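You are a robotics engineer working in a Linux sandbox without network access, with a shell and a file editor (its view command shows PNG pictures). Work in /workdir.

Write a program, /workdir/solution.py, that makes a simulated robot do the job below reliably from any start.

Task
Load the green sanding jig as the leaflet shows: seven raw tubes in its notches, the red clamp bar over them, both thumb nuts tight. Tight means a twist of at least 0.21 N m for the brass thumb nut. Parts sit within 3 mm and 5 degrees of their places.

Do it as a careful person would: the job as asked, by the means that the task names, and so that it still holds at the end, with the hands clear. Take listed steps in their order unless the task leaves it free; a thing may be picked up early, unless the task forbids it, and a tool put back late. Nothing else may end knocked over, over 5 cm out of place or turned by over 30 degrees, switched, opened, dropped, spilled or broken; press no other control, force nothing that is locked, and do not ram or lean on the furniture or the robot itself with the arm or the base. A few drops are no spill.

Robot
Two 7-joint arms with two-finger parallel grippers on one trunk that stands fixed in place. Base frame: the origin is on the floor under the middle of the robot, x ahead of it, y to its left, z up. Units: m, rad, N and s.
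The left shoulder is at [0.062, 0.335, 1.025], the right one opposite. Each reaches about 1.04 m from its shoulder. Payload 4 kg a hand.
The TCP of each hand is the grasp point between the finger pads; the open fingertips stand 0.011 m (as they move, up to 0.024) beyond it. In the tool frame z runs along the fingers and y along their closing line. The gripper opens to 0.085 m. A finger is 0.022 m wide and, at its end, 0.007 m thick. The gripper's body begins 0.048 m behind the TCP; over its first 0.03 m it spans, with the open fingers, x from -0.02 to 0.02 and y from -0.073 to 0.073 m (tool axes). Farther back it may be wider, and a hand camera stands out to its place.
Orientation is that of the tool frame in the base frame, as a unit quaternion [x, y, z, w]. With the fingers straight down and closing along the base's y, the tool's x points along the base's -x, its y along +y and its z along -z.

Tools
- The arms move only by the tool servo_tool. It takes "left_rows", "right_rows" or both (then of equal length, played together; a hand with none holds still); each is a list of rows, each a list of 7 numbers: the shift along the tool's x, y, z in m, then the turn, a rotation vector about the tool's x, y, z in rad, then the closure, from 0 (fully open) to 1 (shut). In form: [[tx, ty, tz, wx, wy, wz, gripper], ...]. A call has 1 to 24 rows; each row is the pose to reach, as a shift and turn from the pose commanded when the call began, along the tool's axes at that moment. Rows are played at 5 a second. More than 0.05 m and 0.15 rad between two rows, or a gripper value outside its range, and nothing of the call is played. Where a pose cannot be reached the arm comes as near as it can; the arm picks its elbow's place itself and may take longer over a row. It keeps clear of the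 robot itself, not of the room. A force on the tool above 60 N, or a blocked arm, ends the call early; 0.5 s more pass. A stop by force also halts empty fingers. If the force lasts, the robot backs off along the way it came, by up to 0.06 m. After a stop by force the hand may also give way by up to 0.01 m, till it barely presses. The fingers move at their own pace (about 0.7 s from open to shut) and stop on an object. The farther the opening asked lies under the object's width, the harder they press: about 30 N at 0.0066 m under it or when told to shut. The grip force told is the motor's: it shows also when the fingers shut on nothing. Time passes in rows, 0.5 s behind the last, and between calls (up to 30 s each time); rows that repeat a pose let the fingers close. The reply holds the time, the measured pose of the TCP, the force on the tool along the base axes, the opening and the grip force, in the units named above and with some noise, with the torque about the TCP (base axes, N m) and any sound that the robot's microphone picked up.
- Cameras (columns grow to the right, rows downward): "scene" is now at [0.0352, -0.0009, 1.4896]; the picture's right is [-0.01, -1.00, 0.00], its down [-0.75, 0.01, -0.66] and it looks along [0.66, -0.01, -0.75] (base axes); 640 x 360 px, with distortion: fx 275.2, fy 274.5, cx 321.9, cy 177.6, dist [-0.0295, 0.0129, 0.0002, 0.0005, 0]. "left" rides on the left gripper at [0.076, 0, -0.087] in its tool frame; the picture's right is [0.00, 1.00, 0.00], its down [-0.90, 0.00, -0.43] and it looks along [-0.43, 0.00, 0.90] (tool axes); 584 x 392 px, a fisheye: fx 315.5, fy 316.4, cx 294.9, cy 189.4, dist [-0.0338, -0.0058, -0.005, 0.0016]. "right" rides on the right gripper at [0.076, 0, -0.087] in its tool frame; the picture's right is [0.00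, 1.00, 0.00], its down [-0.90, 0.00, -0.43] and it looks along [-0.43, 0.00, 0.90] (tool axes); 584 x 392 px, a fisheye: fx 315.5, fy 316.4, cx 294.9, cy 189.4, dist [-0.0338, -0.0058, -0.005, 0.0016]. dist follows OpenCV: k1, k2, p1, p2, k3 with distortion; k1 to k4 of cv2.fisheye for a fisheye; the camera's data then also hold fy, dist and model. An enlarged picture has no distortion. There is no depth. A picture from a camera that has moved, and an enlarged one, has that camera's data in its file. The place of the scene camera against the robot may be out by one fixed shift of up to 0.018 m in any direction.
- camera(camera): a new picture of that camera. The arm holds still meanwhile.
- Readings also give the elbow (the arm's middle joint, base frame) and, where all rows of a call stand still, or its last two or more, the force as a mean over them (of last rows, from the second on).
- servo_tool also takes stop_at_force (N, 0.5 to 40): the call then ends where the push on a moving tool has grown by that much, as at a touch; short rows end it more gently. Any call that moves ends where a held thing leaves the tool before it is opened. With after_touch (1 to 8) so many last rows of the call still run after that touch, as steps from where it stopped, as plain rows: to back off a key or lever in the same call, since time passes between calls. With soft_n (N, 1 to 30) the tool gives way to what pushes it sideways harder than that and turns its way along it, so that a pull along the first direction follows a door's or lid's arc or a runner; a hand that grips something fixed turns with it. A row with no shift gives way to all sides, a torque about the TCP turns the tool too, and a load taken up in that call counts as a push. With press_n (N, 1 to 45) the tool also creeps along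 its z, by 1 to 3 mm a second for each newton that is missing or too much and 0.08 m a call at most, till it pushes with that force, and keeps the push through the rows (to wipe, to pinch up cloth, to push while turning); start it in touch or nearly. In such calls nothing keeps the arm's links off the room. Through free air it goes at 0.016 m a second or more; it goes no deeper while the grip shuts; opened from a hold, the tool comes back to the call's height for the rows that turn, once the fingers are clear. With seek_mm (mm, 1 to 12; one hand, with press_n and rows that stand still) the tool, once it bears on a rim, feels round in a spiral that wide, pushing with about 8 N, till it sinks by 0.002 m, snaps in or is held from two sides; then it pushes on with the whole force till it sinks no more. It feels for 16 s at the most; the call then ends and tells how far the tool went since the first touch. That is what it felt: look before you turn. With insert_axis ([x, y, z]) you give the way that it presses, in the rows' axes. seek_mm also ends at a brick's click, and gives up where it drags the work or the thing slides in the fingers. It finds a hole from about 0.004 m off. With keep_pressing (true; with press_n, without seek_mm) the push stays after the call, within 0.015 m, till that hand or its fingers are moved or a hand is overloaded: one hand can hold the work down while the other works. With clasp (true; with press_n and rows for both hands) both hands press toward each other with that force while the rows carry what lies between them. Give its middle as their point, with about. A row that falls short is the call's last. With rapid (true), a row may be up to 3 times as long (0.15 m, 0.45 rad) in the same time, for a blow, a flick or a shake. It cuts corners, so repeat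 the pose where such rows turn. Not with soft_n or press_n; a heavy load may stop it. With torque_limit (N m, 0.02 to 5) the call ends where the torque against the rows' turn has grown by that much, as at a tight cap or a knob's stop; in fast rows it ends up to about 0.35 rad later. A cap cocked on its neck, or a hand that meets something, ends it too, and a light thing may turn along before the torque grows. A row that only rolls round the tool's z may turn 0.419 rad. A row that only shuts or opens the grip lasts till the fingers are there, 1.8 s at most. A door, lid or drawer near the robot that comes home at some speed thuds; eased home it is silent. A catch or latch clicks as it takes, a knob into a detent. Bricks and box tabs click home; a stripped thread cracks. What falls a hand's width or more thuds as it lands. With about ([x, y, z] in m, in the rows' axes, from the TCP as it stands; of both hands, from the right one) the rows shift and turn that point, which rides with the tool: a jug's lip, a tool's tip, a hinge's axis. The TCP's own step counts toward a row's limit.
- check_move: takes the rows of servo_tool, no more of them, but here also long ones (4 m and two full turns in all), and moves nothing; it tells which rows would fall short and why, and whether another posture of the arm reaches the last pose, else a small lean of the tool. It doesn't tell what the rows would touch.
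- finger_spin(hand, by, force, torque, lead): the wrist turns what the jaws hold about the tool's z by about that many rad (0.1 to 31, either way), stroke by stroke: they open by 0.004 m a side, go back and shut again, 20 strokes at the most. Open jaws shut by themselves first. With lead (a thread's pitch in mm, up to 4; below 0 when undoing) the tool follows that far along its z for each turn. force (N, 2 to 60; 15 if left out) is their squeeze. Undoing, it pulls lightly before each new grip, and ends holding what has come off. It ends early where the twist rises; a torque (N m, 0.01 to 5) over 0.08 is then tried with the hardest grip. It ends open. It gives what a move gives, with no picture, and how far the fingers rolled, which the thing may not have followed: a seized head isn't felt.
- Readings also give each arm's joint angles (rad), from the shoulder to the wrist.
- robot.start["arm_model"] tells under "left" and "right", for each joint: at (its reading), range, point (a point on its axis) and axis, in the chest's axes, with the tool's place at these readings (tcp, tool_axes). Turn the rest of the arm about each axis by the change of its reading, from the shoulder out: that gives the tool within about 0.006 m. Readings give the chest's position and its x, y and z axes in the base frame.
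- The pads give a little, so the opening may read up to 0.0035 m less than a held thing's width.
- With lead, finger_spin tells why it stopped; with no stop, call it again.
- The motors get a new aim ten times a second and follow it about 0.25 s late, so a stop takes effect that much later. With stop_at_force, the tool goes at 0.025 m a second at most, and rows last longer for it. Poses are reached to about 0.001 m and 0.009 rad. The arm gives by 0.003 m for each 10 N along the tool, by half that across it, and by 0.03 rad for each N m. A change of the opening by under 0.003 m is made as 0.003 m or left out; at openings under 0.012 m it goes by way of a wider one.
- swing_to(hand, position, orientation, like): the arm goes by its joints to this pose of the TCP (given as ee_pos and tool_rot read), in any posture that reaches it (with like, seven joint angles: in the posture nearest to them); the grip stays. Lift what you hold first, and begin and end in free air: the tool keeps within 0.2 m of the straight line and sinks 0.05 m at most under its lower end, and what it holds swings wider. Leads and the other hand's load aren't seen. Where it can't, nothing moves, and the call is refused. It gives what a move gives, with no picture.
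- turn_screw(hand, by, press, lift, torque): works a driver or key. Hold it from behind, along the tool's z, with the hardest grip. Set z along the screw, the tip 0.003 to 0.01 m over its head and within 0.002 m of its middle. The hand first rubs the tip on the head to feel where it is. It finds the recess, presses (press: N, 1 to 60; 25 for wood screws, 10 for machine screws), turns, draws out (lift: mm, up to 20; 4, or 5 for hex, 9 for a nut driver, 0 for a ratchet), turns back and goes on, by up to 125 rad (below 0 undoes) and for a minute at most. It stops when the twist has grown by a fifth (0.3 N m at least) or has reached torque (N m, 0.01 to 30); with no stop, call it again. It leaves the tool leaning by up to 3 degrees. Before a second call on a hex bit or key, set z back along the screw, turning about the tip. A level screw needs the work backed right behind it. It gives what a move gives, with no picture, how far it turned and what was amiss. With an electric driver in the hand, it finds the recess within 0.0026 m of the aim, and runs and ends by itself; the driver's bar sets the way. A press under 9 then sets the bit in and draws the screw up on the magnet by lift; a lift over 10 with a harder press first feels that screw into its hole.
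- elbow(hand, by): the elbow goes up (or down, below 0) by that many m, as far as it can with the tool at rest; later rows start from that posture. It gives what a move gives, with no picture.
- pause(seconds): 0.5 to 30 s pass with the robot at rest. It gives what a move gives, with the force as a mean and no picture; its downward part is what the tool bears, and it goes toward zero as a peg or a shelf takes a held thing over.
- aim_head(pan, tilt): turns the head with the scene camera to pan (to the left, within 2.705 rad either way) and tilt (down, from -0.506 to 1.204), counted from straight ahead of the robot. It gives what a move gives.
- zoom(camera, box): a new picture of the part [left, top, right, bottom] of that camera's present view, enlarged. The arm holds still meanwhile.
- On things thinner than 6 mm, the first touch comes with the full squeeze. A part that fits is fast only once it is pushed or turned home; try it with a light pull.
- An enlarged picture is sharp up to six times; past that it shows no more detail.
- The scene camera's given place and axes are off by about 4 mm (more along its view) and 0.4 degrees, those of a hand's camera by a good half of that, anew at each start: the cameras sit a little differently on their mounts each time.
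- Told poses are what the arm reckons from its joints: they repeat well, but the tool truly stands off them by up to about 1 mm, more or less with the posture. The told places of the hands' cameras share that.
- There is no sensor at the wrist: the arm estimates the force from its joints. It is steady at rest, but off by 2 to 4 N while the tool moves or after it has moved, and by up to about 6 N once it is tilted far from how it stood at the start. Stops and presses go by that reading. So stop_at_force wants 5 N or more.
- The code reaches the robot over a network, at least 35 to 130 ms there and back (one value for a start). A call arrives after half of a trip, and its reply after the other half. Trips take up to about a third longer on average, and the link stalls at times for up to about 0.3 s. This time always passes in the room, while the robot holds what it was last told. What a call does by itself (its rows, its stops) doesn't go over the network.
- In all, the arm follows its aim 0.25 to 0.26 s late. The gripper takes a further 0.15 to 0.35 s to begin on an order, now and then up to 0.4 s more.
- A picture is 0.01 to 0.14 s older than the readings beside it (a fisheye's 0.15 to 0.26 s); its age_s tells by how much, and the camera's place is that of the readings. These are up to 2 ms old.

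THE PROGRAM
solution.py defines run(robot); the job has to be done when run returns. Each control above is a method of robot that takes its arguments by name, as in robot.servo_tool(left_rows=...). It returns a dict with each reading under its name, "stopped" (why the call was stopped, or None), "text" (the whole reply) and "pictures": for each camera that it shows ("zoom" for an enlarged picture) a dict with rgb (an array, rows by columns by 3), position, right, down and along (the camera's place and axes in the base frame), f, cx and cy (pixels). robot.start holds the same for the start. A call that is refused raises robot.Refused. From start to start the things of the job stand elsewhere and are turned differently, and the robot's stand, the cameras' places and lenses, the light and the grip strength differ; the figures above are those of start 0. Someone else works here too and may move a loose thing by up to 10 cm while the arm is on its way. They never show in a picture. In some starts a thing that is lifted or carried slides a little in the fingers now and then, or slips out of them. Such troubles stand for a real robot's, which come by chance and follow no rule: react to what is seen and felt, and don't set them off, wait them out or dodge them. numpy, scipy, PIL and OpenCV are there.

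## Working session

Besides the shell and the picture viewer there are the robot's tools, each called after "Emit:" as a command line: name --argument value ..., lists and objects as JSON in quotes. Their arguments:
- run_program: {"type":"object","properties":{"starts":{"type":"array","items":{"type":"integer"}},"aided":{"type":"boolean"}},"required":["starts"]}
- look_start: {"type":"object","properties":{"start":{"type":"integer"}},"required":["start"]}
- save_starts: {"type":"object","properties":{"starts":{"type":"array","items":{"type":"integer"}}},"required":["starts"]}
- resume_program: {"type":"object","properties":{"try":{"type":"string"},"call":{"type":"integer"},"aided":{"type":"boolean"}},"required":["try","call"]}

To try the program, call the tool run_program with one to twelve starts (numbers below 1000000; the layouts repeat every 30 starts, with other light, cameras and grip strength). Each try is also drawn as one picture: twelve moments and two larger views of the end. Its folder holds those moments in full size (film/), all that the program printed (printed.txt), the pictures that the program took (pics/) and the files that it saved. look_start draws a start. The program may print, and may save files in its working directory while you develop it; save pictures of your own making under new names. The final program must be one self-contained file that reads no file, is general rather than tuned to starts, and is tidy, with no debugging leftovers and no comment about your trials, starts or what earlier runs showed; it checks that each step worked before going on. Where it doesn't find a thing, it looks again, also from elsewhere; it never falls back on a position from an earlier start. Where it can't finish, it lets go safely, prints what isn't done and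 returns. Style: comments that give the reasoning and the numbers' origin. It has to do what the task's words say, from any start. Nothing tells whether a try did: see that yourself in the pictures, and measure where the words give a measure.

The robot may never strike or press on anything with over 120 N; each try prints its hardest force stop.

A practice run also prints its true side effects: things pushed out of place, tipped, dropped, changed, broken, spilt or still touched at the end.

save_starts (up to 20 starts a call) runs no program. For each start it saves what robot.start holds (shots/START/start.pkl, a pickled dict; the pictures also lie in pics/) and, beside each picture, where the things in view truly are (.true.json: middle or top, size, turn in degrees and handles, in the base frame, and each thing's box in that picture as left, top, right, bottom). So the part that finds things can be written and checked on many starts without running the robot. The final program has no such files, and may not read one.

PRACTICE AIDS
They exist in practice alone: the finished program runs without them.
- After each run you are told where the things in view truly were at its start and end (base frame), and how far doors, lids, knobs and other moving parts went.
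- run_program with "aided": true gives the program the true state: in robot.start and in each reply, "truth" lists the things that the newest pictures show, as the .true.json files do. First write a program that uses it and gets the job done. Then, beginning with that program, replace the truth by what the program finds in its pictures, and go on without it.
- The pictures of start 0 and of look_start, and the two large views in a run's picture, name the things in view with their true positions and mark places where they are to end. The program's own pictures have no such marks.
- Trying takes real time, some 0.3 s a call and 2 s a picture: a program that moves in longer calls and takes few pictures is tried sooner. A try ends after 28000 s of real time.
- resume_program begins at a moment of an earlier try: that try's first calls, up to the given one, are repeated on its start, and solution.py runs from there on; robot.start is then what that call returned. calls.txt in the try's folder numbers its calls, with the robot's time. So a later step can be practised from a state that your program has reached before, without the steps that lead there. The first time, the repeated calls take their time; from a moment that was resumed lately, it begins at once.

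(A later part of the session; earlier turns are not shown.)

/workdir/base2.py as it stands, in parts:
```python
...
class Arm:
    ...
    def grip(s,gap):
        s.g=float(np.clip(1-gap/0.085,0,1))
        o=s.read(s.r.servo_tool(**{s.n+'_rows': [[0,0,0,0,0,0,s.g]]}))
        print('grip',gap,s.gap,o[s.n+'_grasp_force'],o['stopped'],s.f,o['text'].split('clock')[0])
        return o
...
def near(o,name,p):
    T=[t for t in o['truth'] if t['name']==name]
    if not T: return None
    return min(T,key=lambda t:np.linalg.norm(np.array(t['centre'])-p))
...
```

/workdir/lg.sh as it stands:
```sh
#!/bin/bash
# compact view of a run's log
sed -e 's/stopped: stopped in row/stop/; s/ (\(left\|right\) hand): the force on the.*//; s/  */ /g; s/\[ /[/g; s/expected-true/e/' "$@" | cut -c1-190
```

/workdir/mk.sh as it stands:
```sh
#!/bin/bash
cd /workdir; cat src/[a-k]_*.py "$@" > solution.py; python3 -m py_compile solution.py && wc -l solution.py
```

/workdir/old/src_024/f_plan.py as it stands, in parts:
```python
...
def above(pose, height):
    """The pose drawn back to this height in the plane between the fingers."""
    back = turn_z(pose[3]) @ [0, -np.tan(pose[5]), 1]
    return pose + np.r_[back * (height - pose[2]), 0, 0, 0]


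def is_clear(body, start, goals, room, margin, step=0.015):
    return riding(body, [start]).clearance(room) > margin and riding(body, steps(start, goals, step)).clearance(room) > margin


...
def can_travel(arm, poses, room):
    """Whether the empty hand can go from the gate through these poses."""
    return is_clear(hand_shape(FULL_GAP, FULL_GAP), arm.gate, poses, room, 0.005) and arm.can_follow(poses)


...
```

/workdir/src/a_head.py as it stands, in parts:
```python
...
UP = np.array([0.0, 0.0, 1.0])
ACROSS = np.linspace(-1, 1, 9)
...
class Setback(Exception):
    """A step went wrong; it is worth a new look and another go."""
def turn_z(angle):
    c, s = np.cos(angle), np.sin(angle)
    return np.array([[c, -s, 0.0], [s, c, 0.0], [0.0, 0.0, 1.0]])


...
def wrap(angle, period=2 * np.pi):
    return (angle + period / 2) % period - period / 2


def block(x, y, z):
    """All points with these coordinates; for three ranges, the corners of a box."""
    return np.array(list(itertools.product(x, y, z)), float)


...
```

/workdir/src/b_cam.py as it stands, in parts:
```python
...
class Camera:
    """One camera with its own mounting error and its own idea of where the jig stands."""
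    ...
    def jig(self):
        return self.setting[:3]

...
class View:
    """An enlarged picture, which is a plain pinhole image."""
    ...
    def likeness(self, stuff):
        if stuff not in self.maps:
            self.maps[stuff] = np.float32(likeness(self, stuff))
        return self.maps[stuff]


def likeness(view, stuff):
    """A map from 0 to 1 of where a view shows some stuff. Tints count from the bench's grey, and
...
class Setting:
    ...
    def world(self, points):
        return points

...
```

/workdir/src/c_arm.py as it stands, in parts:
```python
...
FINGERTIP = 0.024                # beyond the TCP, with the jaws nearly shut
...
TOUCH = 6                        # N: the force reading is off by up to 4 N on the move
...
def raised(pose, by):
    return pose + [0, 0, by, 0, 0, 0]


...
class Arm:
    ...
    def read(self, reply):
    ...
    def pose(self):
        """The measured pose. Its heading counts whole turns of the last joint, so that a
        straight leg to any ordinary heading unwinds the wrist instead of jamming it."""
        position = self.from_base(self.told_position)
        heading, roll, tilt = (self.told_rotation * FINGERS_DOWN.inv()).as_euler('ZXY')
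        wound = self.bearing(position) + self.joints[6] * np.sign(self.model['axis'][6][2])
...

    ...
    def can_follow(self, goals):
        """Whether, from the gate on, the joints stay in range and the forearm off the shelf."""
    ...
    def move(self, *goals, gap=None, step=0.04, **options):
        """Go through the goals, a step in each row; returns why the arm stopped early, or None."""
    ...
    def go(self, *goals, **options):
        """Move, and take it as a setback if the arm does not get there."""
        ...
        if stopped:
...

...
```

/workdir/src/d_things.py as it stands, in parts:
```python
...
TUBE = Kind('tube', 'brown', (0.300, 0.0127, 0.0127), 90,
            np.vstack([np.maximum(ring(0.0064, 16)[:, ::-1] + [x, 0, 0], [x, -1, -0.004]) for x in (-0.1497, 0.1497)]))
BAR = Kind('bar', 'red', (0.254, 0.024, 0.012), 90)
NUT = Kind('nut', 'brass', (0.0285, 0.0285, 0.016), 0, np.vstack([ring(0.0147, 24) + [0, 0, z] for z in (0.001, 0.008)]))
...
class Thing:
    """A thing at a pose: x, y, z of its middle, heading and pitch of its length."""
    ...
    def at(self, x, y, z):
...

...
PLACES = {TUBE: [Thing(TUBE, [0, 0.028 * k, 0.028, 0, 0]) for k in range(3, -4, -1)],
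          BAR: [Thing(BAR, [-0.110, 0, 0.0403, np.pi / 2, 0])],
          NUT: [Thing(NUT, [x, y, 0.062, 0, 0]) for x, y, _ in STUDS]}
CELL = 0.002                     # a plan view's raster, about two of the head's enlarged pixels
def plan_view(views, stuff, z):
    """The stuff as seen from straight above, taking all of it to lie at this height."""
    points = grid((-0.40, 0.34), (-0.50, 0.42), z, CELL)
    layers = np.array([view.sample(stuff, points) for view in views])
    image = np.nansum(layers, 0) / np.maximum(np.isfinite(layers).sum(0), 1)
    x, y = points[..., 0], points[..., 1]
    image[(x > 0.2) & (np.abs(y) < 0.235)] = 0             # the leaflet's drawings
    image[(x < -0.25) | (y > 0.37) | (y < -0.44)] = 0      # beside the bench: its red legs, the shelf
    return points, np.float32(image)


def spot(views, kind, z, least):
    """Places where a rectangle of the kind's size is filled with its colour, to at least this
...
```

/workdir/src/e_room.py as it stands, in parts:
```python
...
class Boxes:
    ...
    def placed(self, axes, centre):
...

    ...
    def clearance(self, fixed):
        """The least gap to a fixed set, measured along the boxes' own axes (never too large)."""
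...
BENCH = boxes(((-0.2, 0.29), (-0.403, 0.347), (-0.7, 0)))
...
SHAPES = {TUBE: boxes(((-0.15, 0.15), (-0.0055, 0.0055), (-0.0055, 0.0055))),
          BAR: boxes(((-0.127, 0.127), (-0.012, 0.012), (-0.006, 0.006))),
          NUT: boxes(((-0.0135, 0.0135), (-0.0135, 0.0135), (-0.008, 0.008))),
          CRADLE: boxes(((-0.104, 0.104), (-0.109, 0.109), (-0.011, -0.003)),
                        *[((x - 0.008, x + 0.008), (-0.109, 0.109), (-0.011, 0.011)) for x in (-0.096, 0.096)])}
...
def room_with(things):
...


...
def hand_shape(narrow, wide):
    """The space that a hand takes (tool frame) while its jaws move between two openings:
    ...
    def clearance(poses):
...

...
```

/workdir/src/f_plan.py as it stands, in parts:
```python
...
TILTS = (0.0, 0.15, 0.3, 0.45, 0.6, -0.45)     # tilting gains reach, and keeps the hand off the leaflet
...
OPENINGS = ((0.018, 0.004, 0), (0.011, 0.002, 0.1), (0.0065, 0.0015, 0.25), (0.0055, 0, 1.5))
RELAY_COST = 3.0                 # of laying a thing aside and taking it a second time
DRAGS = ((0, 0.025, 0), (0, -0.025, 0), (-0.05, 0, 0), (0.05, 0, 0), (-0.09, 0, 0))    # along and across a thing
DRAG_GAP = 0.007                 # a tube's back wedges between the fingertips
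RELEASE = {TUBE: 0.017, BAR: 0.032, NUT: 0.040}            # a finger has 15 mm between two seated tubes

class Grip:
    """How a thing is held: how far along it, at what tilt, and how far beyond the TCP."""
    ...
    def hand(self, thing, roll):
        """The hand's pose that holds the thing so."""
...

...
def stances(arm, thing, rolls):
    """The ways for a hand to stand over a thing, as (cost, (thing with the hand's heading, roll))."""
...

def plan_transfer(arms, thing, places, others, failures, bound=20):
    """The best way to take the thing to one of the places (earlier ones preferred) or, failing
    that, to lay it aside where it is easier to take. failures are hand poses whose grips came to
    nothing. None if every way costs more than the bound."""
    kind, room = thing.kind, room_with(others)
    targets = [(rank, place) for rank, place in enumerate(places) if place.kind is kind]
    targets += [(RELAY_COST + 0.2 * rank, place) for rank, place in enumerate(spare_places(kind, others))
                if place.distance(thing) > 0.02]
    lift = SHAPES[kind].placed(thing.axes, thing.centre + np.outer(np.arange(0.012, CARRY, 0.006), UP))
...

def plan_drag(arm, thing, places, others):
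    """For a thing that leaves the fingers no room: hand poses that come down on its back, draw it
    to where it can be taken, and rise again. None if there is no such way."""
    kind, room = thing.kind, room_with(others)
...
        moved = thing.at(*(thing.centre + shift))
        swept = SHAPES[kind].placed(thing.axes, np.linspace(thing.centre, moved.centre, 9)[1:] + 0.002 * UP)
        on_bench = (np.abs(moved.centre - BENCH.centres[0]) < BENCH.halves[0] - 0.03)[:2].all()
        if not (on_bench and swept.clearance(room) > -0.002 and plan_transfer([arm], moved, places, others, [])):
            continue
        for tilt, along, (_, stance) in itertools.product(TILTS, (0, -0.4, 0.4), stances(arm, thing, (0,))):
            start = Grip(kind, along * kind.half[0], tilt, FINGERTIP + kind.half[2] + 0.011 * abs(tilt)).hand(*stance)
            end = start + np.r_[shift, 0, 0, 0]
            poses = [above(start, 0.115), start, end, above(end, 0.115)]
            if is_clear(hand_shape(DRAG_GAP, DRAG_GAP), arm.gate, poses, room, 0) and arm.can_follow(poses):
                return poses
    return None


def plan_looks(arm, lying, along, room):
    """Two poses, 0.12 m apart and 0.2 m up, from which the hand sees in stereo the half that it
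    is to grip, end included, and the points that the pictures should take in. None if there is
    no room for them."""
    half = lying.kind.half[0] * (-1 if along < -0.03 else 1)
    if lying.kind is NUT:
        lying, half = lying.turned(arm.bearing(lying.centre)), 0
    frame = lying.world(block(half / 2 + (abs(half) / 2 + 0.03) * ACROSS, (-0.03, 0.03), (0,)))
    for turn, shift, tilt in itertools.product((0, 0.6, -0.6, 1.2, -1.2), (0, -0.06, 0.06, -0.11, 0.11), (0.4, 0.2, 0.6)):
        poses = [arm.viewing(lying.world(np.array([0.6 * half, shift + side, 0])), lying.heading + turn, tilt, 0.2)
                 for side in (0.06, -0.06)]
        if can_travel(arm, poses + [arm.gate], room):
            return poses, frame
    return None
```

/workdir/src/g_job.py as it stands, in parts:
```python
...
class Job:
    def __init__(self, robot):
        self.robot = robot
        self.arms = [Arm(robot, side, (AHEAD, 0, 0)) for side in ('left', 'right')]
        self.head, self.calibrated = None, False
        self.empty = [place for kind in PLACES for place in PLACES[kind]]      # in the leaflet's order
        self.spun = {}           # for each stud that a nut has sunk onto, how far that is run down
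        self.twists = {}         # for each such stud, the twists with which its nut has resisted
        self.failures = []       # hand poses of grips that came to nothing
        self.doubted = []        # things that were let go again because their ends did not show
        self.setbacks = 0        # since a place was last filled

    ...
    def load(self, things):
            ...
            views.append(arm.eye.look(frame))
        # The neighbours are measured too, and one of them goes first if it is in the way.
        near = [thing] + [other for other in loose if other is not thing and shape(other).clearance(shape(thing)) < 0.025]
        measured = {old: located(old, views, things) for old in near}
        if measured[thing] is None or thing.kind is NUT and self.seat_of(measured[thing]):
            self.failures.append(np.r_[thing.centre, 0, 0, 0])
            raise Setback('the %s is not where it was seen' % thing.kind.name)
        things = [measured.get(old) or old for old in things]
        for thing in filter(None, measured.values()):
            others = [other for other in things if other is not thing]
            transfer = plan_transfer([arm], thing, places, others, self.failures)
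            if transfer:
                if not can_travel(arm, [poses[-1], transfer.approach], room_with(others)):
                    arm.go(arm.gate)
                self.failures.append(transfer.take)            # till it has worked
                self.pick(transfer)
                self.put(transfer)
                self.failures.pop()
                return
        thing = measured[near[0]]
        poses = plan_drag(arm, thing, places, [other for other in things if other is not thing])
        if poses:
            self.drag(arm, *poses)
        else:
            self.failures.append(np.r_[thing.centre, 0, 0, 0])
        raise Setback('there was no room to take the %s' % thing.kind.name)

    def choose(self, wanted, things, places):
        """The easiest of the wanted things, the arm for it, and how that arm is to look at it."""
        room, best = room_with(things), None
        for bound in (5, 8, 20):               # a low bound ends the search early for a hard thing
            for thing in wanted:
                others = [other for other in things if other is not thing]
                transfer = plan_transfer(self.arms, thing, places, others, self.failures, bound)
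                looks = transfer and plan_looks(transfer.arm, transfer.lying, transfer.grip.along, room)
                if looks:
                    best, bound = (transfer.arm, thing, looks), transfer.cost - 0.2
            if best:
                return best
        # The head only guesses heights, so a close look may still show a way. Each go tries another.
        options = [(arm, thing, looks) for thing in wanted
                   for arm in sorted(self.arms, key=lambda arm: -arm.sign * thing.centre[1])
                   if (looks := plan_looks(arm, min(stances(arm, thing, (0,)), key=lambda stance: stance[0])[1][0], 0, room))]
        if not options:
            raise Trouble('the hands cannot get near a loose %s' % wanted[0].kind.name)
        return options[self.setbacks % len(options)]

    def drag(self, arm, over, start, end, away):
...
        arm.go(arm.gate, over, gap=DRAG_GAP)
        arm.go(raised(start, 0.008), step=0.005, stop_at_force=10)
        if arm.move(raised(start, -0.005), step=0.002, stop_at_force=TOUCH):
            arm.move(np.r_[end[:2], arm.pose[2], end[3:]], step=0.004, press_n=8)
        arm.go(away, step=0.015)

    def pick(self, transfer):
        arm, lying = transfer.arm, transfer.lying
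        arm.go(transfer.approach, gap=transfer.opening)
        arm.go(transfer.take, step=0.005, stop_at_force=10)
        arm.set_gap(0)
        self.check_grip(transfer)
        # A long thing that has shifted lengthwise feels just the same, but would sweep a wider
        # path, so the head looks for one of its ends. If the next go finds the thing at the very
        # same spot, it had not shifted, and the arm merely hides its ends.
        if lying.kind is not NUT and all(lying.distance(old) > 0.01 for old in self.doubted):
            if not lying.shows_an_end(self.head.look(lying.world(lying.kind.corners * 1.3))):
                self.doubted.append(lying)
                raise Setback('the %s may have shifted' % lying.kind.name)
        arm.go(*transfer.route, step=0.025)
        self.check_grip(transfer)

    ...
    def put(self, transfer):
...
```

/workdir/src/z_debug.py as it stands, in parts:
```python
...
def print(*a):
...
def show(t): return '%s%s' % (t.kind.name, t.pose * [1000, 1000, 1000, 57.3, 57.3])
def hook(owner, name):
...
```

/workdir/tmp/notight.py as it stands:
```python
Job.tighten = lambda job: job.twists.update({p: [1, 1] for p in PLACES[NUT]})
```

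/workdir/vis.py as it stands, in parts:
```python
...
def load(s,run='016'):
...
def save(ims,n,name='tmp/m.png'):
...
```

```bash
cd /workdir && for s in 143 120 128; do echo == $s; ./lg.sh runs/028_start$s/log.txt | awk '/FAULT hide tube/{f=1} f' | grep -v "^ end\|nutx\|carried\|located tube\|no room" | sed -e 's/seated \[[^]]*\]//; s/survey [a-z]*//' | cut -c1-150 | head -60; done
```

```text
== 143
 FAULT hide tube
 search [('tube[-7.6 -140.5 6.3 0.1 0. ]', '[0.4 -0.5 0.3] h1 t0')]
 drag [-7.6 -140.6 36.7] [-50. -0.1] [0. 0. 0.]
[244] t 478   moved []
 drag [-17.8 -140.4 38.5] [-50. 0.1] [-0. 0.3 0. ]
[258] t 514   moved []
 drag [-9.8 -140.2 36.7] [-50. -0.] [0. -0. 0.]
[271] t 546   moved []
 drag [-19.2 -139.7 38.5] [-50. 0.3] [-0. 0.3 0. ]
 [281] MOVED tube[-10. -140. 6. 0. 0.] -> tube[-13. -138. 6. 0. 0.] hand 32 -> 124
[285] t 582   moved ['tube[-13. -138. 6. 0. 0.]']
 drag [-12.4 -138.9 36.7] [-50. -0.] [0. 0. 0.]
[298] t 613   moved []
 drag [-24.7 -139.2 38.5] [-50. -0.] [0. 0.3 0. ]
[312] t 650   moved []
 drag [-15.7 -139.3 36.7] [-50. -0.] [0. -0. 0.]
[325] t 681   moved []
 drag [-26.5 -139.4 38.5] [-50. 0.1] [-0. 0.3 0. ]
 [334] MOVED tube[-18. -139. 6. 0. 0.] -> tube[-17. -142. 6. 0. 0.] hand 41 -> 33
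 [334] stop 9
 [335] MOVED tube[-17. -142. 6. 0. 0.] -> tube[-59. -140. 6. 0. 0.] hand 33 -> 62
 [336] MOVED tube[-59. -140. 6. 0. 0.] -> tube[-65. -139. 6. 0. 0.] hand 34 -> 101
Looking again: the arm fell short
[341] t 722   moved ['tube[-65. -139. 6. 0. 0.]']
 [346] right along -120 tilt 0.00 beyond 19.5 open 31 h -1 roll 0.0 -> tube[-10.2 -167.5 22. -1. 0. ] roll 0.0 via 0
 [354] stop 11
 put e [-0.2 0.5 -0. ] h-1 t45
[360] t 762   moved ['tube[-10. -168. 22. -1. 0.]']
 [365] right along 0 tilt 0.00 beyond 17.5 open 31 h -1 roll 0.0 -> tube[0. -84. 28. 0. 0.] roll 0.0 via 0
 put e [0. -0. -0.] h0 t45
[378] t 793   moved ['tube[0. -84. 28. 0. 0.]']
 FAULT hide bar
 search [('bar[-47.6 193.7 6.2 -4.5 0. ]', '[0.4 -0.3 0.2] h-8 t0')]
 located bar[-47.6 193.7 6.2 -4.5 0. ] err [0.4 -0.3 0.2] h-8 t0 -> ('[-0.1 -0.9 0. ] h-7 t0', 'sup 0.92', 'p0')
 FAULT retarget bar[0. 143. 18. 0. 0.]
 [397] left along 0 tilt 0.00 beyond 19.5 open 42 h -4 roll 0.0 -> bar[0. 143. 18. 0. 0.] roll 0.0 via 0
 put e [0. -3. 12.] h17 t0
[411] t 854   moved ['bar[0. 146. 6. -1. 0.]']
 located bar[-0.1 146.2 6. -1.1 -0. ] err [-0.1 0.2 -0. ] h-2 t0 -> ('[-1.4 -0.5 0. ] h-2 t0', 'sup 0.66', 'p0')
 drag [-1.4 145.5 36. ] [0.5 25. ] [-0. 0. 0.]
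 [419] stop 8
 [420] MOVED bar[0. 146. 6. -1. 0.] -> bar[3. 168. 6. 3. 0.] hand 30 -> 37
Looking again: the arm fell short
[426] t 885   moved ['bar[2. 170. 6. 3. 0.]']
 located bar[1.6 169.6 6. 3.4 -0. ] err [-0.4 -0.4 -0. ] h7 t0 -> ('[-0.6 -0.8 0. ] h5 t0', 'sup 0.92', 'p0')
 FAULT offset
 [431] left along 0 tilt 0.00 beyond 19.5 open 42 h 3 roll 0.0 -> bar[-110. 0. 40.3 -90. -0. ] roll 0.0 via 0
 [439] stop 10
Looking again: the bar does not go down into its place
[450] t 947   moved []
 located bar[0.8 170.7 6. 3.5 -0. ] err [-0.2 -0.3 -0. ] h8 t0 -> ('[-0.3 -0.6 0. ] h8 t0', 'sup 0.92', 'p0')
 [455] left along 17 tilt 0.00 beyond 19.5 open 42 h 3 roll 0.0 -> bar[-110. 0. 40.3 -90. -0. ] roll 0.0 via 0
 put e [1. -0. 0.3] h0 t0
[470] t 986   moved ['bar[-111. 0. 40. -90. 0.]']
 located nut[-24.7 284. 8. 0. 0. ] err [-1.7 -1. -0. ] h0 t0 -> ('[-0. -0.6 -0. ] h0 t0', 'sup 0.79', 'p0')
 FAULT offset
 [475] left along 0 tilt 0.00 beyond 19.5 open 40 h -0 roll 0.1 -> nut[-110. 113. 62. -22.5 0. ] roll 0.0 via 0
 [481] stop 12
 [482] stop 5 (left hand): it sank and bears again, or is held from two 
 put e [-69. -25. 50.] h0 t43
== 120
 FAULT hide tube
 search [('tube[-17.8 -140.9 6.4 -0.9 0. ]', '[0.2 -0.9 0.4] h1 t1')]
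 drag [-17.8 -141.1 36.7] [-50. 0.5] [-0. -0. 0.]
 [210] MOVED tube[-17. -139. 6. -1. 0.] -> tube[-20. -142. 6. -1. 0.] hand 29 -> 119
[214] t 406   moved []
 drag [17.8 -141.7 41.6] [-50. 0.7] [-0. 0.6 0. ]
[228] t 441   moved []
 drag [-20.3 -142.1 36.7] [-50. 0.5] [-0. 0. 0.]
[241] t 472   moved []
 drag [17.6 -142.6 36.8] [-50. 0.9] [-0. 0.6 0. ]
 [251] MOVED tube[-22. -142. 6. -1. 0.] -> tube[-25. -141. 6. -1. 0.] hand 51 -> 109
[255] t 507   moved ['tube[-25. -141. 6. -1. 0.]']
 drag [-25.3 -141.8 36.7] [-50. 0.6] [-0. -0. 0.]
 [263] stop 9
 [264] MOVED tube[-25. -142. 6. -1. 0.] -> tube[-74. -141. 6. -1. 0.] hand 30 -> 56
Looking again: the arm fell short
[270] t 544   moved ['tube[-76. -141. 6. -1. 0.]']
 [275] right along -120 tilt 0.00 beyond 19.5 open 31 h -1 roll 0.0 -> tube[-21.5 -166. 22. -2.2 0. ] roll 0.0 via 0
 put e [-0.5 1. -0. ] h-4 t22
[289] t 584   moved ['tube[-21. -167. 22. -2. 0.]']
 [294] right along 0 tilt 0.15 beyond 17.5 open 31 h -3 roll 0.0 -> tube[0. -84. 28. 0. 0.] roll 0.0 via 0
 put e [0. -0. -0.] h0 t22
[307] t 616   moved ['tube[-0. -84. 28. 0. 0.]']
 FAULT hide bar
 search [('bar[19.8 179.1 6.1 2.6 0. ]', '[-0.2 0.1 0.1] h10 t0')]
 located bar[19.8 179.1 6.1 2.6 0. ] err [-0.2 0.1 0.1] h10 t0 -> ('[-0.3 -0.1 0. ] h8 t0', 'sup 0.92', 'p0')
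 FAULT retarget bar[0. 143. 18. 0. 0.]
 [326] left along -17 tilt 0.00 beyond 19.5 open 42 h 2 roll 0.0 -> bar[0. 143. 18. 0. 0.] roll 0.0 via 0
 put e [0. -1. 12.] h17 t0
[340] t 679   moved ['bar[-0. 144. 6. -1. 0.]']
 located bar[0. 144.4 6. -0.6 0. ] err [0. 0.4 0. ] h6 t0 -> ('[-0.7 -0.4 0. ] h6 t0', 'sup 0.63', 'p0')
 drag [-0.7 143.6 36. ] [0.3 25. ] [-0. 0. 0.]
 [348] stop 8
 [349] MOVED bar[1. 144. 6. -1. 0.] -> bar[2. 166. 6. 2. 0.] hand 30 -> 38
Looking again: the arm fell short
[355] t 711   moved ['bar[2. 166. 6. 2. 0.]']
 located bar[2. 166.7 6. 2.3 0. ] err [0. 0.7 0. ] h6 t0 -> ('[0. 0.4 0. ] h5 t0', 'sup 0.92', 'p0')
 FAULT offset
 [360] left along -17 tilt 0.00 beyond 19.5 open 35 h 2 roll 0.0 -> bar[-110. 0. 40.3 -90. -0. ] roll 0.0 via 0
 [368] stop 13
Looking again: the bar does not go down into its place
[379] t 775   moved []
 located bar[3.1 165.1 6. 1.6 0. ] err [0.1 0.1 0. ] h-6 t0 -> ('[-0.1 -0.1 0. ] h-8 t0', 'sup 0.92', 'p0')
 [384] left along 0 tilt 0.15 beyond 21.5 open 35 h 2 roll 0.0 -> bar[-110. 0. 40.3 -90. -0. ] roll 0.0 via 0
 put e [-1. -1. 0.3] h0 t0
[399] t 814   moved ['bar[-109. 1. 40. -90. 0.]']
 located nut[-152.6 249. 8. 0. 0. ] err [-1.6 -1. -0. ] h0 t0 -> ('[-0.1 -0.2 -0. ] h0 t0', 'sup 0.89', 'p0')
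 FAULT offset
 [404] left along 0 tilt 0.00 beyond 17.5 open 46 h -23 roll 0.0 -> nut[-110. 113. 62. -22.5 0. ] roll 0.0 via 0
 [410] stop 12
 put e [-66. -28. 49.] h0 t156
[417] t 852   moved ['nut[-44. 141. 13. -102. 0.]']
 located nut[-29.6 277.9 8. 0. 0. ] err [-2.6 -1.1 -0. ] h0 t0 -> ('[-0.9 -0.2 -0. ] h0 t0', 'sup 0.79', 'p0')
 [423] left along 0 tilt 0.15 beyond 19.5 open 46 h 0 roll 0.0 -> nut[-110. 113. 62. -22.5 0. ] roll 0.0 via 0
 [429] stop 12
 put e [0. 0. -0.] h0 t0
[436] t 905   moved ['nut[-110. 113. 62. -127. 0.]']
 FAULT hide nut
 search [('nut[-43.9 140.3 8. 0. 0. ]', '[0.1 -0.7 -5. ] h0 t156'), ('nut[-104.1 101.6 18. 0. 0. ]', '[5.9 -11.4 -44. ] h0 t0')]
 located nut[-43.9 140.3 8. 0. 0. ] err [0.1 -0.7 -5. ] h0 t156 -> ('[-0.4 -0.3 -5. ] h0 t156', 'sup 0.86', 'p0')
== 128
 FAULT hide tube
 search [('tube[-8. -141.2 6.4 -0.2 0. ]', '[-0. -1.2 0.4] h-3 t0')]
 drag [-8.2 -140.4 36.7] [-50. 0.3] [-0. 0. 0.]
[218] t 411   moved []
 drag [-12.4 -139.8 38. ] [-50. 0.4] [-0. 0.1 0. ]
[232] t 445   moved []
 drag [-8.6 -138.1 36.7] [-50. 0.6] [-0. -0. 0.]
[245] t 476   moved []
 drag [-14.2 -138.6 38. ] [-50. 0.5] [-0. 0.1 0. ]
 [255] MOVED tube[-10. -140. 6. 0. 0.] -> tube[-12. -135. 6. 0. 0.] hand 30 -> 120
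[259] t 511   moved ['tube[-12. -135. 6. 0. 0.]']
 drag [-11.6 -136.6 36.7] [-50. -0.1] [0. 0. 0.]
 [268] MOVED tube[-12. -135. 6. 0. 0.] -> tube[-14. -142. 6. 0. 0.] hand 29 -> 120
[272] t 542   moved ['tube[-14. -142. 6. 0. 0.]']
 drag [-17.6 -141. 38. ] [-50. 0.4] [-0. 0.1 0. ]
 [281] stop 9
 [282] MOVED tube[-13. -142. 6. 0. 0.] -> tube[-57. -142. 6. 0. 0.] hand 30 -> 58
Looking again: the arm fell short
[288] t 582   moved ['tube[-59. -141. 6. 0. 0.]']
 [293] right along -120 tilt 0.00 beyond 19.5 open 31 h -0 roll 0.0 -> tube[-0.1 -163.9 22. -0.2 0. ] roll 0.0 via 0
 put e [-0.1 0.1 0. ] h-4 t45
[307] t 622   moved ['tube[0. -164. 22. 0. 0.]']
 [312] right along 0 tilt 0.15 beyond 17.5 open 31 h 0 roll 0.0 -> tube[0. -84. 28. -0. 0.] roll 0.0 via 0
 put e [-1. 0. -0.] h-0 t45
[325] t 653   moved ['tube[1. -84. 28. 0. 0.]']
 FAULT hide bar
 search [('bar[-14.5 172.5 6.1 -0.7 0. ]', '[0.5 0.5 0.1] h6 t0')]
 located bar[-14.5 172.5 6.1 -0.7 0. ] err [0.5 0.5 0.1] h6 t0 -> ('[0.3 0.4 0. ] h6 t0', 'sup 0.92', 'p0')
 FAULT retarget bar[0. 143. 18. 0. 0.]
 [344] left along 0 tilt 0.00 beyond 19.5 open 42 h -1 roll 0.0 -> bar[0. 143. 18. 0. 0.] roll 0.0 via 0
 put e [-1. 1. 12.] h0 t0
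[358] t 712   moved ['bar[1. 142. 6. 0. 0.]']
 located bar[0.7 143. 6. 0.2 0. ] err [-0.3 1. 0. ] h3 t0 -> ('[-0.7 -0.9 0. ] h3 t0', 'sup 0.54', 'p0')
 drag [0.3 141.1 36. ] [-0.1 25. ] [0. 0. 0.]
 [366] stop 7
 [367] MOVED bar[1. 142. 6. 0. 0.] -> bar[1. 162. 6. -3. 0.] hand 30 -> 37
 [368] MOVED bar[1. 162. 6. -3. 0.] -> bar[1. 163. 6. -2. 0.] hand 30 -> 105
[372] t 741   moved ['bar[1. 163. 6. -2. 0.]']
 located bar[0.7 164.2 6. -2.4 0. ] err [-0.3 1.2 0. ] h-7 t0 -> ('[-0.5 0.3 0. ] h-7 t0', 'sup 0.91', 'p0')
 FAULT offset
 [377] left along 0 tilt 0.00 beyond 19.5 open 35 h -2 roll 0.0 -> bar[-110. 0. 40.3 -90. -0. ] roll 0.0 via 0
 [383] SLIDE bar [-0.5 0. 19.3 0. ] -> [-0.1 -0.2 21.5 0. ] z 102
 [385] stop 9
Looking again: the bar does not go down into its place
[396] t 801   moved ['bar[-2. 165. 6. -1. 0.]']
 located bar[-1.5 166. 6. -1.4 0. ] err [0.5 1. 0. ] h-7 t0 -> ('[0.2 0. 0. ] h-8 t0', 'sup 0.92', 'p0')
 [401] left along 17 tilt 0.00 beyond 19.5 open 35 h -1 roll 0.0 -> bar[-110. 0. 40.3 -90. -0. ] roll 0.0 via 0
 [410] stop 13
 put e [-1. 1. 0.3] h-0 t0
[416] t 838   moved ['bar[-109. -1. 40. -90. 0.]']
 located nut[-72.7 247. 8. 0. 0. ] err [-0.7 0. -0. ] h0 t0 -> ('[0.7 0.1 -0. ] h0 t0', 'sup 0.89', 'p0')
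 FAULT offset
 [421] left along 0 tilt 0.00 beyond 17.5 open 46 h -0 roll 0.0 -> nut[-110. 113. 62. -22.5 0. ] roll 0.0 via 0
 [427] stop 11
 [428] stop 5 (left hand): it sank and bears again, or is held from two 
 put e [0. 0. -0.] h0 t0
[434] t 877   moved ['nut[-110. 113. 62. 49. 0.]']
 FAULT hide nut
 search [('nut[19. 246.9 8. 0. 0. ]', '[0. -0.1 -0. ] h0 t0'), ('nut[-103.5 101.2 18. 0. 0. ]', '[6.5 -11.8 -44. ] h0 t0')]
 located nut[19. 246.9 8. 0. 0. ] err [0. -0.1 -0. ] h0 t0 -> ('[-0.4 -0. -0. ] h0 t0', 'sup 0.89', 'p0')
```

```bash
cd /workdir && grep -n "^ *21[0-9]\b" runs/028_start122/calls.txt | cut -c1-420 | head -12; ls runs/028_start122 runs/028_start122/film | head -30
```

```text
210:210 401.1 s zoom
211:211 409.2 s servo_tool
212:212 413.2 s servo_tool
213:213 416.0 s servo_tool
214:214 419.2 s servo_tool
215:215 421.6 s servo_tool
216:216 422.8 s servo_tool
217:217 425.0 s servo_tool
218:218 427.4 s servo_tool
219:219 427.5 s zoom
runs/028_start122:
calls.txt
film
film.png
log.txt
pics
printed.txt
solution.py
views.pkl

runs/028_start122/film:
00_0s.png
01_22s.png
02_56s.png
03_81s.png
04_104s.png
05_133s.png
06_191s.png
07_242s.png
08_303s.png
09_379s.png
10_535s.png
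11_624s.png
```

```bash
cd /workdir
sed -n 40,80p vis.py; cat > t21.py <<'EOF'
exec(open('vis.py').read())
import os
rows=[]
for d in sorted(glob.glob('runs/02[5-8]_start*')):
    if not os.path.exists(d+'/views.pkl'): continue
    D=pickle.load(open(d+'/views.pkl','rb')); L=D['log']
    idx=[i for i in range(len(L)-1) if L[i]['cam']=='scene' and L[i+1]['cam']=='scene' and L[i]['grey'] is not None and L[i+1]['n']==L[i]['n']+1]
    i=idx[0]
    cam=Camera(None,'scene',None,[0,0,0]); cam.setting=L[i]['setting']; cam.grey=L[i]['grey']
    V=[View(cam,l['told'],cv2.imdecode(l['rgb'],1),l['f'],l['centre']) for l in L[i:i+2]]
    out=[]
    for kind in PLACES:
        pts,img=plan_view(V,kind.stuff,0.02 if kind is TUBE else 0.012)
        T=spot(V,kind,0.02 if kind is TUBE else 0.012,0.3)
        core=block(np.linspace(-1,1,31),ACROSS[2:7],(0,))*kind.half
        f=[cv2.remap(img,*np.float32(((t.world(core)-pts[0,0])/CELL).T[1::-1]),cv2.INTER_LINEAR).mean() for t in T]
        n=len(PLACES[kind])
        out.append('%s min %.2f extra %s'%(kind.name[0],min(f[:n]),[(int(t.centre[0]*1000),int(t.centre[1]*1000),round(float(x),2)) for t,x in zip(T[n:],f[n:])]))
    print(d[5:],*out)
    if '122' in d: save([cv2.imdecode(L[i+1]['rgb'],1),V[1].likeness('brown')],2)
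EOF
python3 t21.py
```

```text
        pl,mk=D['out'][n]=calibrate(cams[n],vs)
        m=np.concatenate([o.misses(Setting(cams[n].setting))[o.strength>0.5] for o in mk])
        e=(cams[n].setting-np.r_[D['jig'],np.zeros(6)])*1000
        line+=f'\n   {n[0]} {a:.2f} {e} n {len(m)} med {np.median(abs(m))*1000:.2f}'
    if verbose: print(line)
    return D,cams,V
KN={'raw tube':TUBE,'red clamp bar':BAR,'brass thumb nut':NUT,'long wooden cradle':CRADLE}
def true_things(truth,jig):
    out=[]
    for t in truth:
        if t['name'] in KN:
            c=np.array(t['centre'])-[jig[0],jig[1],0.74]
            if c[1]<0.4 and c[2]>-0.01: out.append(Thing(KN[t['name']],[*c,np.radians(t['yaw']),0]))
    return out
def diff(a,b):
    d=(a.centre-b.centre)@(b.axes if a.kind is not NUT else np.eye(3))
    return np.r_[d,wrap(a.heading-b.heading,np.pi) if a.kind is not NUT else 0,a.pitch]*1000
def crop(v,things,pt,r,k,stuff=None,size=None):
    im=np.uint8(255*(v.rgb/255.)**0.6) if stuff is None else np.repeat(np.uint8(255*v.likeness(stuff))[...,None],3,2)
    c=v.project(np.array(pt)); M=np.array([[k,0,(r-c[0])*k],[0,k,(r-c[1])*k]])
    im=cv2.warpAffine(im,M,(int(2*r*k),)*2,flags=cv2.INTER_CUBIC)
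    for t,col in things:
        p=t.project(v,t.kind.corners)@M[:,:2].T+M[:,2]
        cv2.polylines(im,[np.int32(cv2.convexHull(np.float32(p))*16)],True,col,1,cv2.LINE_AA,4)
    return im
def load_run(path):
    D=pickle.load(open(f'runs/{path}/views.pkl','rb')); V={}
    for d in D['log']:
        cam=Camera(None,d['cam'],None,[0,0,0],None if d['cam']=='scene' else True); cam.setting=d['setting']; cam.grey=d['grey']
        rgb=cv2.imdecode(d['rgb'],1); v=View(cam,d['told'],rgb,d['f'],d['centre']); v.rgb=rgb; v.n=d['n']
        v.T=true_things(d['truth'],D['jig']) if d['truth'] else []; V[d['n']]=v
    return V
025_start26 t min 0.83 extra [(-24, 350, 0.55), (-233, 219, 0.33)] b min 0.98 extra [] n min 0.87 extra []
025_start28 t min 0.79 extra [(-14, 352, 0.55)] b min 0.98 extra [] n min 0.92 extra []
025_start30 t min 0.79 extra [(-22, 354, 0.55)] b min 0.98 extra [] n min 0.93 extra []
025_start31 t min 0.90 extra [(-12, 352, 0.53)] b min 0.93 extra [] n min 0.92 extra []
025_start51 t min 0.92 extra [(-12, 354, 0.52)] b min 0.95 extra [] n min 0.86 extra []
025_start53 t min 0.87 extra [(-14, 354, 0.55)] b min 0.92 extra [] n min 0.88 extra []
026_start100 t min 0.92 extra [(-12, 354, 0.51)] b min 0.99 extra [] n min 0.89 extra []
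026_start101 t min 0.85 extra [(-14, 352, 0.52)] b min 0.89 extra [] n min 0.92 extra []
026_start102 t min 0.87 extra [(-20, 352, 0.52)] b min 0.92 extra [] n min 0.90 extra []
026_start103 t min 0.95 extra [(-14, 352, 0.54)] b min 0.93 extra [] n min 0.94 extra []
026_start104 t min 0.81 extra [(-22, 354, 0.56)] b min 0.90 extra [] n min 0.89 extra []
026_start105 t min 0.88 extra [(-14, 352, 0.5)] b min 0.98 extra [] n min 0.86 extra []
026_start106 t min 0.90 extra [(-14, 352, 0.53)] b min 0.98 extra [] n min 0.92 extra []
026_start107 t min 0.75 extra [(-14, 352, 0.52)] b min 0.98 extra [] n min 0.85 extra []
026_start108 t min 0.84 extra [(-14, 352, 0.53)] b min 0.90 extra [] n min 0.95 extra []
026_start109 t min 0.85 extra [(-14, 352, 0.54)] b min 0.93 extra [] n min 0.91 extra []
026_start110 t min 0.86 extra [(-24, 352, 0.52), (-232, 254, 0.32)] b min 0.97 extra [] n min 0.93 extra []
026_start111 t min 0.91 extra [(-14, 354, 0.56)] b min 0.95 extra [] n min 0.88 extra []
027_start200 t min 0.78 extra [(-20, 352, 0.54)] b min 0.99 extra [] n min 0.86 extra []
027_start201 t min 0.92 extra [(-12, 354, 0.56)] b min 0.95 extra [] n min 0.86 extra []
027_start202 t min 0.97 extra [(-22, 352, 0.53), (-232, 254, 0.3)] b min 0.98 extra [] n min 0.89 extra []
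027_start203 t min 0.85 extra [(-16, 354, 0.53)] b min 0.92 extra [] n min 0.85 extra []
027_start204 t min 0.89 extra [(-12, 358, 0.51)] b min 0.98 extra [] n min 0.90 extra []
027_start205 t min 0.91 extra [(-18, 354, 0.53)] b min 0.91 extra [] n min 0.95 extra []
027_start206 t min 0.88 extra [(-26, 352, 0.52), (-234, 234, 0.31)] b min 0.98 extra [] n min 0.90 extra []
027_start207 t min 0.87 extra [(-16, 352, 0.54)] b min 0.99 extra [] n min 0.94 extra []
027_start208 t min 0.90 extra [(-14, 352, 0.46)] b min 0.98 extra [] n min 0.89 extra []
027_start209 t min 0.91 extra [(-12, 350, 0.51), (31, 362, 0.5)] b min 0.92 extra [] n min 0.93 extra []
027_start210 t min 0.83 extra [(-22, 354, 0.54)] b min 0.98 extra [] n min 0.92 extra []
027_start211 t min 0.91 extra [(-14, 352, 0.51)] b min 0.92 extra [] n min 0.91 extra []
028_start120 t min 0.86 extra [(-22, 354, 0.53)] b min 0.98 extra [] n min 0.94 extra []
028_start122 t min 0.94 extra [(-12, 354, 0.53)] b min 0.97 extra [] n min 0.90 extra []
028_start125 t min 0.83 extra [(-14, 354, 0.5)] b min 0.98 extra [] n min 0.92 extra []
028_start128 t min 0.94 extra [(-14, 352, 0.56)] b min 0.98 extra [] n min 0.91 extra []
028_start132 t min 0.89 extra [(-24, 352, 0.53), (-233, 221, 0.3)] b min 0.92 extra [] n min 0.85 extra []
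028_start143 t min 0.89 extra [(-14, 354, 0.54)] b min 0.92 extra [] n min 0.95 extra []
```

```bash
cd /workdir && python3 - <<'EOF'
p='src/d_things.py'; s=open(p).read()
s=s.replace("(y > 0.37) | (y < -0.44)] = 0      #","(y > 0.345) | (y < -0.44)] = 0     #")
open(p,'w').write(s)
p='src/f_plan.py'; s=open(p).read()
old=s[s.index("def plan_drag("):s.index("def plan_looks(")]
new='''def plan_drag(arm, thing, places, others, bound):
    """For a thing that leaves the fingers little room: hand poses that bring the shut fingertips
    down on its back and draw it to where taking it costs less than the bound. Else None."""
    kind, room = thing.kind, room_with(others)
    for shift in np.array(DRAGS) @ turn_z(wrap(thing.heading, np.pi)).T:
        moved = thing.at(*(thing.centre + shift))
        swept = SHAPES[kind].placed(thing.axes, np.linspace(thing.centre, moved.centre, 9)[1:] + 0.002 * UP)
        on_bench = (np.abs(moved.centre - BENCH.centres[0]) < BENCH.halves[0] - 0.03)[:2].all()
        if not (on_bench and swept.clearance(room) > -0.002 and plan_transfer([arm], moved, places, others, [], bound)):
            continue
        ways = sorted(stances(arm, thing, (0,)), key=lambda way: way[0])
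        for tilt, along, (_, stance) in itertools.product(TILTS, (0, -0.4, 0.4), ways):
            start = Grip(kind, along * kind.half[0], tilt, FINGERTIP + kind.half[2] + 0.011 * abs(tilt)).hand(*stance)
            end = start + np.r_[shift, 0, 0, 0]
            poses = [above(start, 0.115), start, end, above(end, 0.115)]
            if is_clear(hand_shape(0, 0), arm.gate, poses, room, 0) and arm.can_follow(poses):
                return poses[:3]
    return None


'''
s=s.replace(old,new)
s=s.replace("""DRAG_GAP = 0.007                 # a tube's back wedges between the fingertips
""","")
s=s.replace("""RELAY_COST = 3.0                 # of laying a thing aside and taking it a second time
""","""RELAY_COST = 3.0                 # of laying a thing aside and taking it a second time
DRAG_COST = 6.0                  # of drawing a thing free first
WORST_COST = 20.0
""")
s=s.replace("failures, bound=20):","failures, bound=WORST_COST):")
open(p,'w').write(s)
p='src/g_job.py'; s=open(p).read()
old=s[s.index("        for thing in filter(None, measured.values()):"):s.index("    def choose(")]
new='''        for thing in filter(None, measured.values()):
            others = [other for other in things if other is not thing]
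            transfer = plan_transfer([arm], thing, places, others, self.failures)
            cost = transfer.cost if transfer else WORST_COST + DRAG_COST
            drag = cost > DRAG_COST + 2 and self.drags < 6 and plan_drag(arm, thing, places, others, cost - DRAG_COST)
            if drag:
                return self.drag(arm, *drag)
            if transfer:
                if not can_travel(arm, [poses[-1], transfer.approach], room_with(others)):
                    arm.go(arm.gate)
                self.failures.append(transfer.take)            # till it has worked
                self.pick(transfer)
                self.put(transfer)
                self.failures.pop()
                return
        self.failures.append(np.r_[near[0].centre, 0, 0, 0])
        raise Setback('there is no room to take the %s' % near[0].kind.name)

'''
s=s.replace(old,new)
old=s[s.index("    def drag(self"):s.index("    def pick(self")]
new='''    def drag(self, arm, over, start, end):
        """The pads have more friction than the bench, so a thing follows when they bear on it."""
        self.drags += 1
        arm.go(arm.gate, over, gap=0)
        arm.go(raised(start, 0.008), step=0.005, stop_at_force=10)
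        if arm.move(raised(start, -0.008), step=0.002, stop_at_force=TOUCH):
            arm.move(np.r_[end[:2], arm.pose[2], end[3:]], step=0.004, press_n=8)

'''
s=s.replace(old,new)
s=s.replace("""        self.setbacks = 0        # since""","""        self.drags = 0
        self.setbacks = 0        # since""")
s=s.replace("for bound in (5, 8, 20):               #","for bound in (5, 8, WORST_COST):       #")
open(p,'w').write(s)
EOF
cat > tmp/faults2.py <<'EOF'
import random
RND = random.Random()
COUNT = {TUBE: 0, BAR: 0, NUT: 0}
@hook(Job, 'find_jig')
def _(old, job):
    old(job); RND.seed(int(job.head.jig[1] * 1e7))
@hook(Job, 'pick')
def _(old, job, t):
    k = t.grip.kind; n = COUNT[k]; COUNT[k] += 1
    if k is TUBE and t.arm.side == 'right' and t.target.centre[2] > 0.025 and abs(t.target.centre[1] + 0.084) < 0.001 and COUNT.get('done', 0) < 2:
        COUNT['done'] = COUNT.get('done', 0) + 1
        t.target = Thing(k, [RND.uniform(-0.02, 0), -0.140, 0.024, 0, 0]); t.roll = 0; t.put = t.grip.hand(t.target, 0)
        t.route = [t.route[0], raised(t.put, t.height - t.target.centre[2])]
        print('      FAULT retarget', show(t.target))
    old(job, t)
@hook(Job, 'drag')
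def _(old, job, arm, *poses):
    print('      drag', poses[1][:3] * 1000, (poses[2] - poses[1])[:2] * 1000, poses[1][3:]); old(job, arm, *poses)
    print('      dragged to', (arm.pose - poses[2])[:3] * 1000, 'gap', arm.gap)
EOF
./mk.sh src/z_debug.py tmp/notight.py tmp/faults2.py
```

```text
1491 solution.py
```

Emit:
run_program --starts '[173,233,122,150]' --aided true

```text
start 173: the program ran to its end; ended at 826 s after 397 calls; force stops 0; side effects: none; picture: runs/029_start173/film.png
truly, at the start (base frame, m): raw tube middle [0.672, -0.375, 0.762], turned -1.0 degrees; raw tube middle [0.672, -0.344, 0.762], turned -1.0 degrees; raw tube middle [0.673, -0.313, 0.762], turned -1.0 degrees; raw tube middle [0.674, -0.282, 0.762], turned -1.0 degrees; raw tube middle [0.674, -0.251, 0.762], turned -1.0 degrees; raw tube middle [0.77, -0.017, 0.756], turned -91.0 degrees; raw tube middle [0.635, 0.069, 0.757], turned 120.0 degrees; red clamp bar middle [0.637, 0.172, 0.746], turned -4.0 degrees; brass thumb nut middle [0.662, 0.263, 0.748], turned 133.0 degrees; brass thumb nut middle [0.837, 0.239, 0.748], turned -22.0 degrees; long wooden cradle middle [0.674, -0.282, 0.751], turned -1.0 degrees
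truly, at the end (base frame, m): raw tube middle [0.686, -0.106, 0.768], turned 0.0 degrees; raw tube middle [0.686, -0.078, 0.768], turned 0.0 degrees; raw tube middle [0.686, -0.049, 0.768], turned 0.0 degrees; raw tube middle [0.686, -0.022, 0.768], turned 0.0 degrees; raw tube middle [0.686, 0.007, 0.768], turned 0.0 degrees; raw tube middle [0.686, 0.062, 0.768], turned 0.0 degrees; raw tube middle [0.685, 0.034, 0.768], turned 0.0 degrees; red clamp bar middle [0.575, -0.023, 0.781], turned -90.0 degrees; brass thumb nut middle [0.575, 0.091, 0.802], turned 112.0 degrees; brass thumb nut middle [0.575, -0.135, 0.802], turned -90.0 degrees; long wooden cradle middle [0.674, -0.283, 0.751], turned -1.0 degrees
Looking again: the bar may have shifted
Done: the jig is loaded and both nuts are tight.

start 233: the program ran to its end; ended at 715 s after 365 calls; force stops 0; side effects: none; picture: runs/029_start233/film.png
truly, at the start (base frame, m): raw tube middle [0.672, -0.375, 0.762], turned -1.0 degrees; raw tube middle [0.672, -0.344, 0.762], turned -1.0 degrees; raw tube middle [0.673, -0.313, 0.762], turned -1.0 degrees; raw tube middle [0.674, -0.282, 0.762], turned -1.0 degrees; raw tube middle [0.674, -0.251, 0.762], turned -1.0 degrees; raw tube middle [0.77, -0.017, 0.756], turned -91.0 degrees; raw tube middle [0.635, 0.069, 0.757], turned 120.0 degrees; red clamp bar middle [0.637, 0.172, 0.746], turned -4.0 degrees; brass thumb nut middle [0.662, 0.263, 0.748], turned 133.0 degrees; brass thumb nut middle [0.837, 0.239, 0.748], turned -22.0 degrees; long wooden cradle middle [0.674, -0.282, 0.751], turned -1.0 degrees
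truly, at the end (base frame, m): raw tube middle [0.686, -0.106, 0.768], turned 0.0 degrees; raw tube middle [0.685, -0.078, 0.768], turned 0.0 degrees; raw tube middle [0.686, -0.049, 0.768], turned 0.0 degrees; raw tube middle [0.685, -0.021, 0.768], turned 0.0 degrees; raw tube middle [0.686, 0.007, 0.768], turned 0.0 degrees; raw tube middle [0.686, 0.062, 0.768], turned 0.0 degrees; raw tube middle [0.684, 0.035, 0.768], turned 0.0 degrees; red clamp bar middle [0.576, -0.022, 0.78], turned -90.0 degrees; brass thumb nut middle [0.575, 0.091, 0.802], turned 112.0 degrees; brass thumb nut middle [0.575, -0.135, 0.802], turned -92.0 degrees; long wooden cradle middle [0.674, -0.283, 0.751], turned -1.0 degrees
Done: the jig is loaded and both nuts are tight.

start 122: the program ran to its end; ended at 651 s after 328 calls; force stops 0; side effects: none; picture: runs/029_start122/film.png
truly, at the start (base frame, m): raw tube middle [0.618, -0.334, 0.762], turned 0.0 degrees; raw tube middle [0.618, -0.303, 0.762], turned 0.0 degrees; raw tube middle [0.618, -0.272, 0.762], turned 0.0 degrees; raw tube middle [0.618, -0.241, 0.762], turned 0.0 degrees; raw tube middle [0.618, -0.21, 0.762], turned 0.0 degrees; raw tube middle [0.618, -0.179, 0.762], turned 0.0 degrees; raw tube middle [0.618, -0.148, 0.762], turned 0.0 degrees; red clamp bar middle [0.674, 0.223, 0.746], turned -7.0 degrees; brass thumb nut middle [0.804, 0.304, 0.748], turned 6.0 degrees; brass thumb nut middle [0.712, 0.298, 0.748], turned 115.0 degrees; long wooden cradle middle [0.618, -0.241, 0.751], turned 0.0 degrees
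truly, at the end (base frame, m): raw tube middle [0.686, -0.056, 0.768], turned 0.0 degrees; raw tube middle [0.684, -0.028, 0.768], turned 0.0 degrees; raw tube middle [0.684, 0.0, 0.768], turned 0.0 degrees; raw tube middle [0.684, 0.028, 0.768], turned 0.0 degrees; raw tube middle [0.684, 0.056, 0.768], turned 0.0 degrees; raw tube middle [0.685, 0.084, 0.768], turned 0.0 degrees; raw tube middle [0.685, 0.112, 0.768], turned 0.0 degrees; red clamp bar middle [0.576, 0.029, 0.78], turned -90.0 degrees; brass thumb nut middle [0.575, -0.085, 0.802], turned -37.0 degrees; brass thumb nut middle [0.575, 0.141, 0.802], turned 91.0 degrees; long wooden cradle middle [0.618, -0.241, 0.751], turned 0.0 degrees
Done: the jig is loaded and both nuts are tight.

start 150: the program ran to its end; ended at 616 s after 328 calls; force stops 0; side effects: none; picture: runs/029_start150/film.png
truly, at the start (base frame, m): raw tube middle [0.706, -0.374, 0.762], turned -2.0 degrees; raw tube middle [0.707, -0.343, 0.762], turned -2.0 degrees; raw tube middle [0.709, -0.312, 0.762], turned -2.0 degrees; raw tube middle [0.71, -0.281, 0.762], turned -2.0 degrees; raw tube middle [0.711, -0.25, 0.762], turned -2.0 degrees; raw tube middle [0.712, -0.219, 0.762], turned -2.0 degrees; raw tube middle [0.714, -0.188, 0.762], turned -2.0 degrees; red clamp bar middle [0.755, 0.157, 0.746], turned 2.0 degrees; brass thumb nut middle [0.584, 0.228, 0.748], turned -80.0 degrees; brass thumb nut middle [0.708, 0.257, 0.748], turned -104.0 degrees; long wooden cradle middle [0.71, -0.281, 0.751], turned -2.0 degrees
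truly, at the end (base frame, m): raw tube middle [0.736, -0.106, 0.768], turned 0.0 degrees; raw tube middle [0.734, -0.077, 0.768], turned 0.0 degrees; raw tube middle [0.734, -0.05, 0.768], turned 0.0 degrees; raw tube middle [0.735, -0.022, 0.768], turned 0.0 degrees; raw tube middle [0.736, 0.006, 0.768], turned 0.0 degrees; raw tube middle [0.736, 0.034, 0.768], turned 0.0 degrees; raw tube middle [0.735, 0.062, 0.768], turned 0.0 degrees; red clamp bar middle [0.626, -0.023, 0.78], turned -90.0 degrees; brass thumb nut middle [0.625, 0.091, 0.802], turned -79.0 degrees; brass thumb nut middle [0.625, -0.135, 0.802], turned -149.0 degrees; long wooden cradle middle [0.71, -0.282, 0.751], turned -2.0 degrees
Done: the jig is loaded and both nuts are tight.
```

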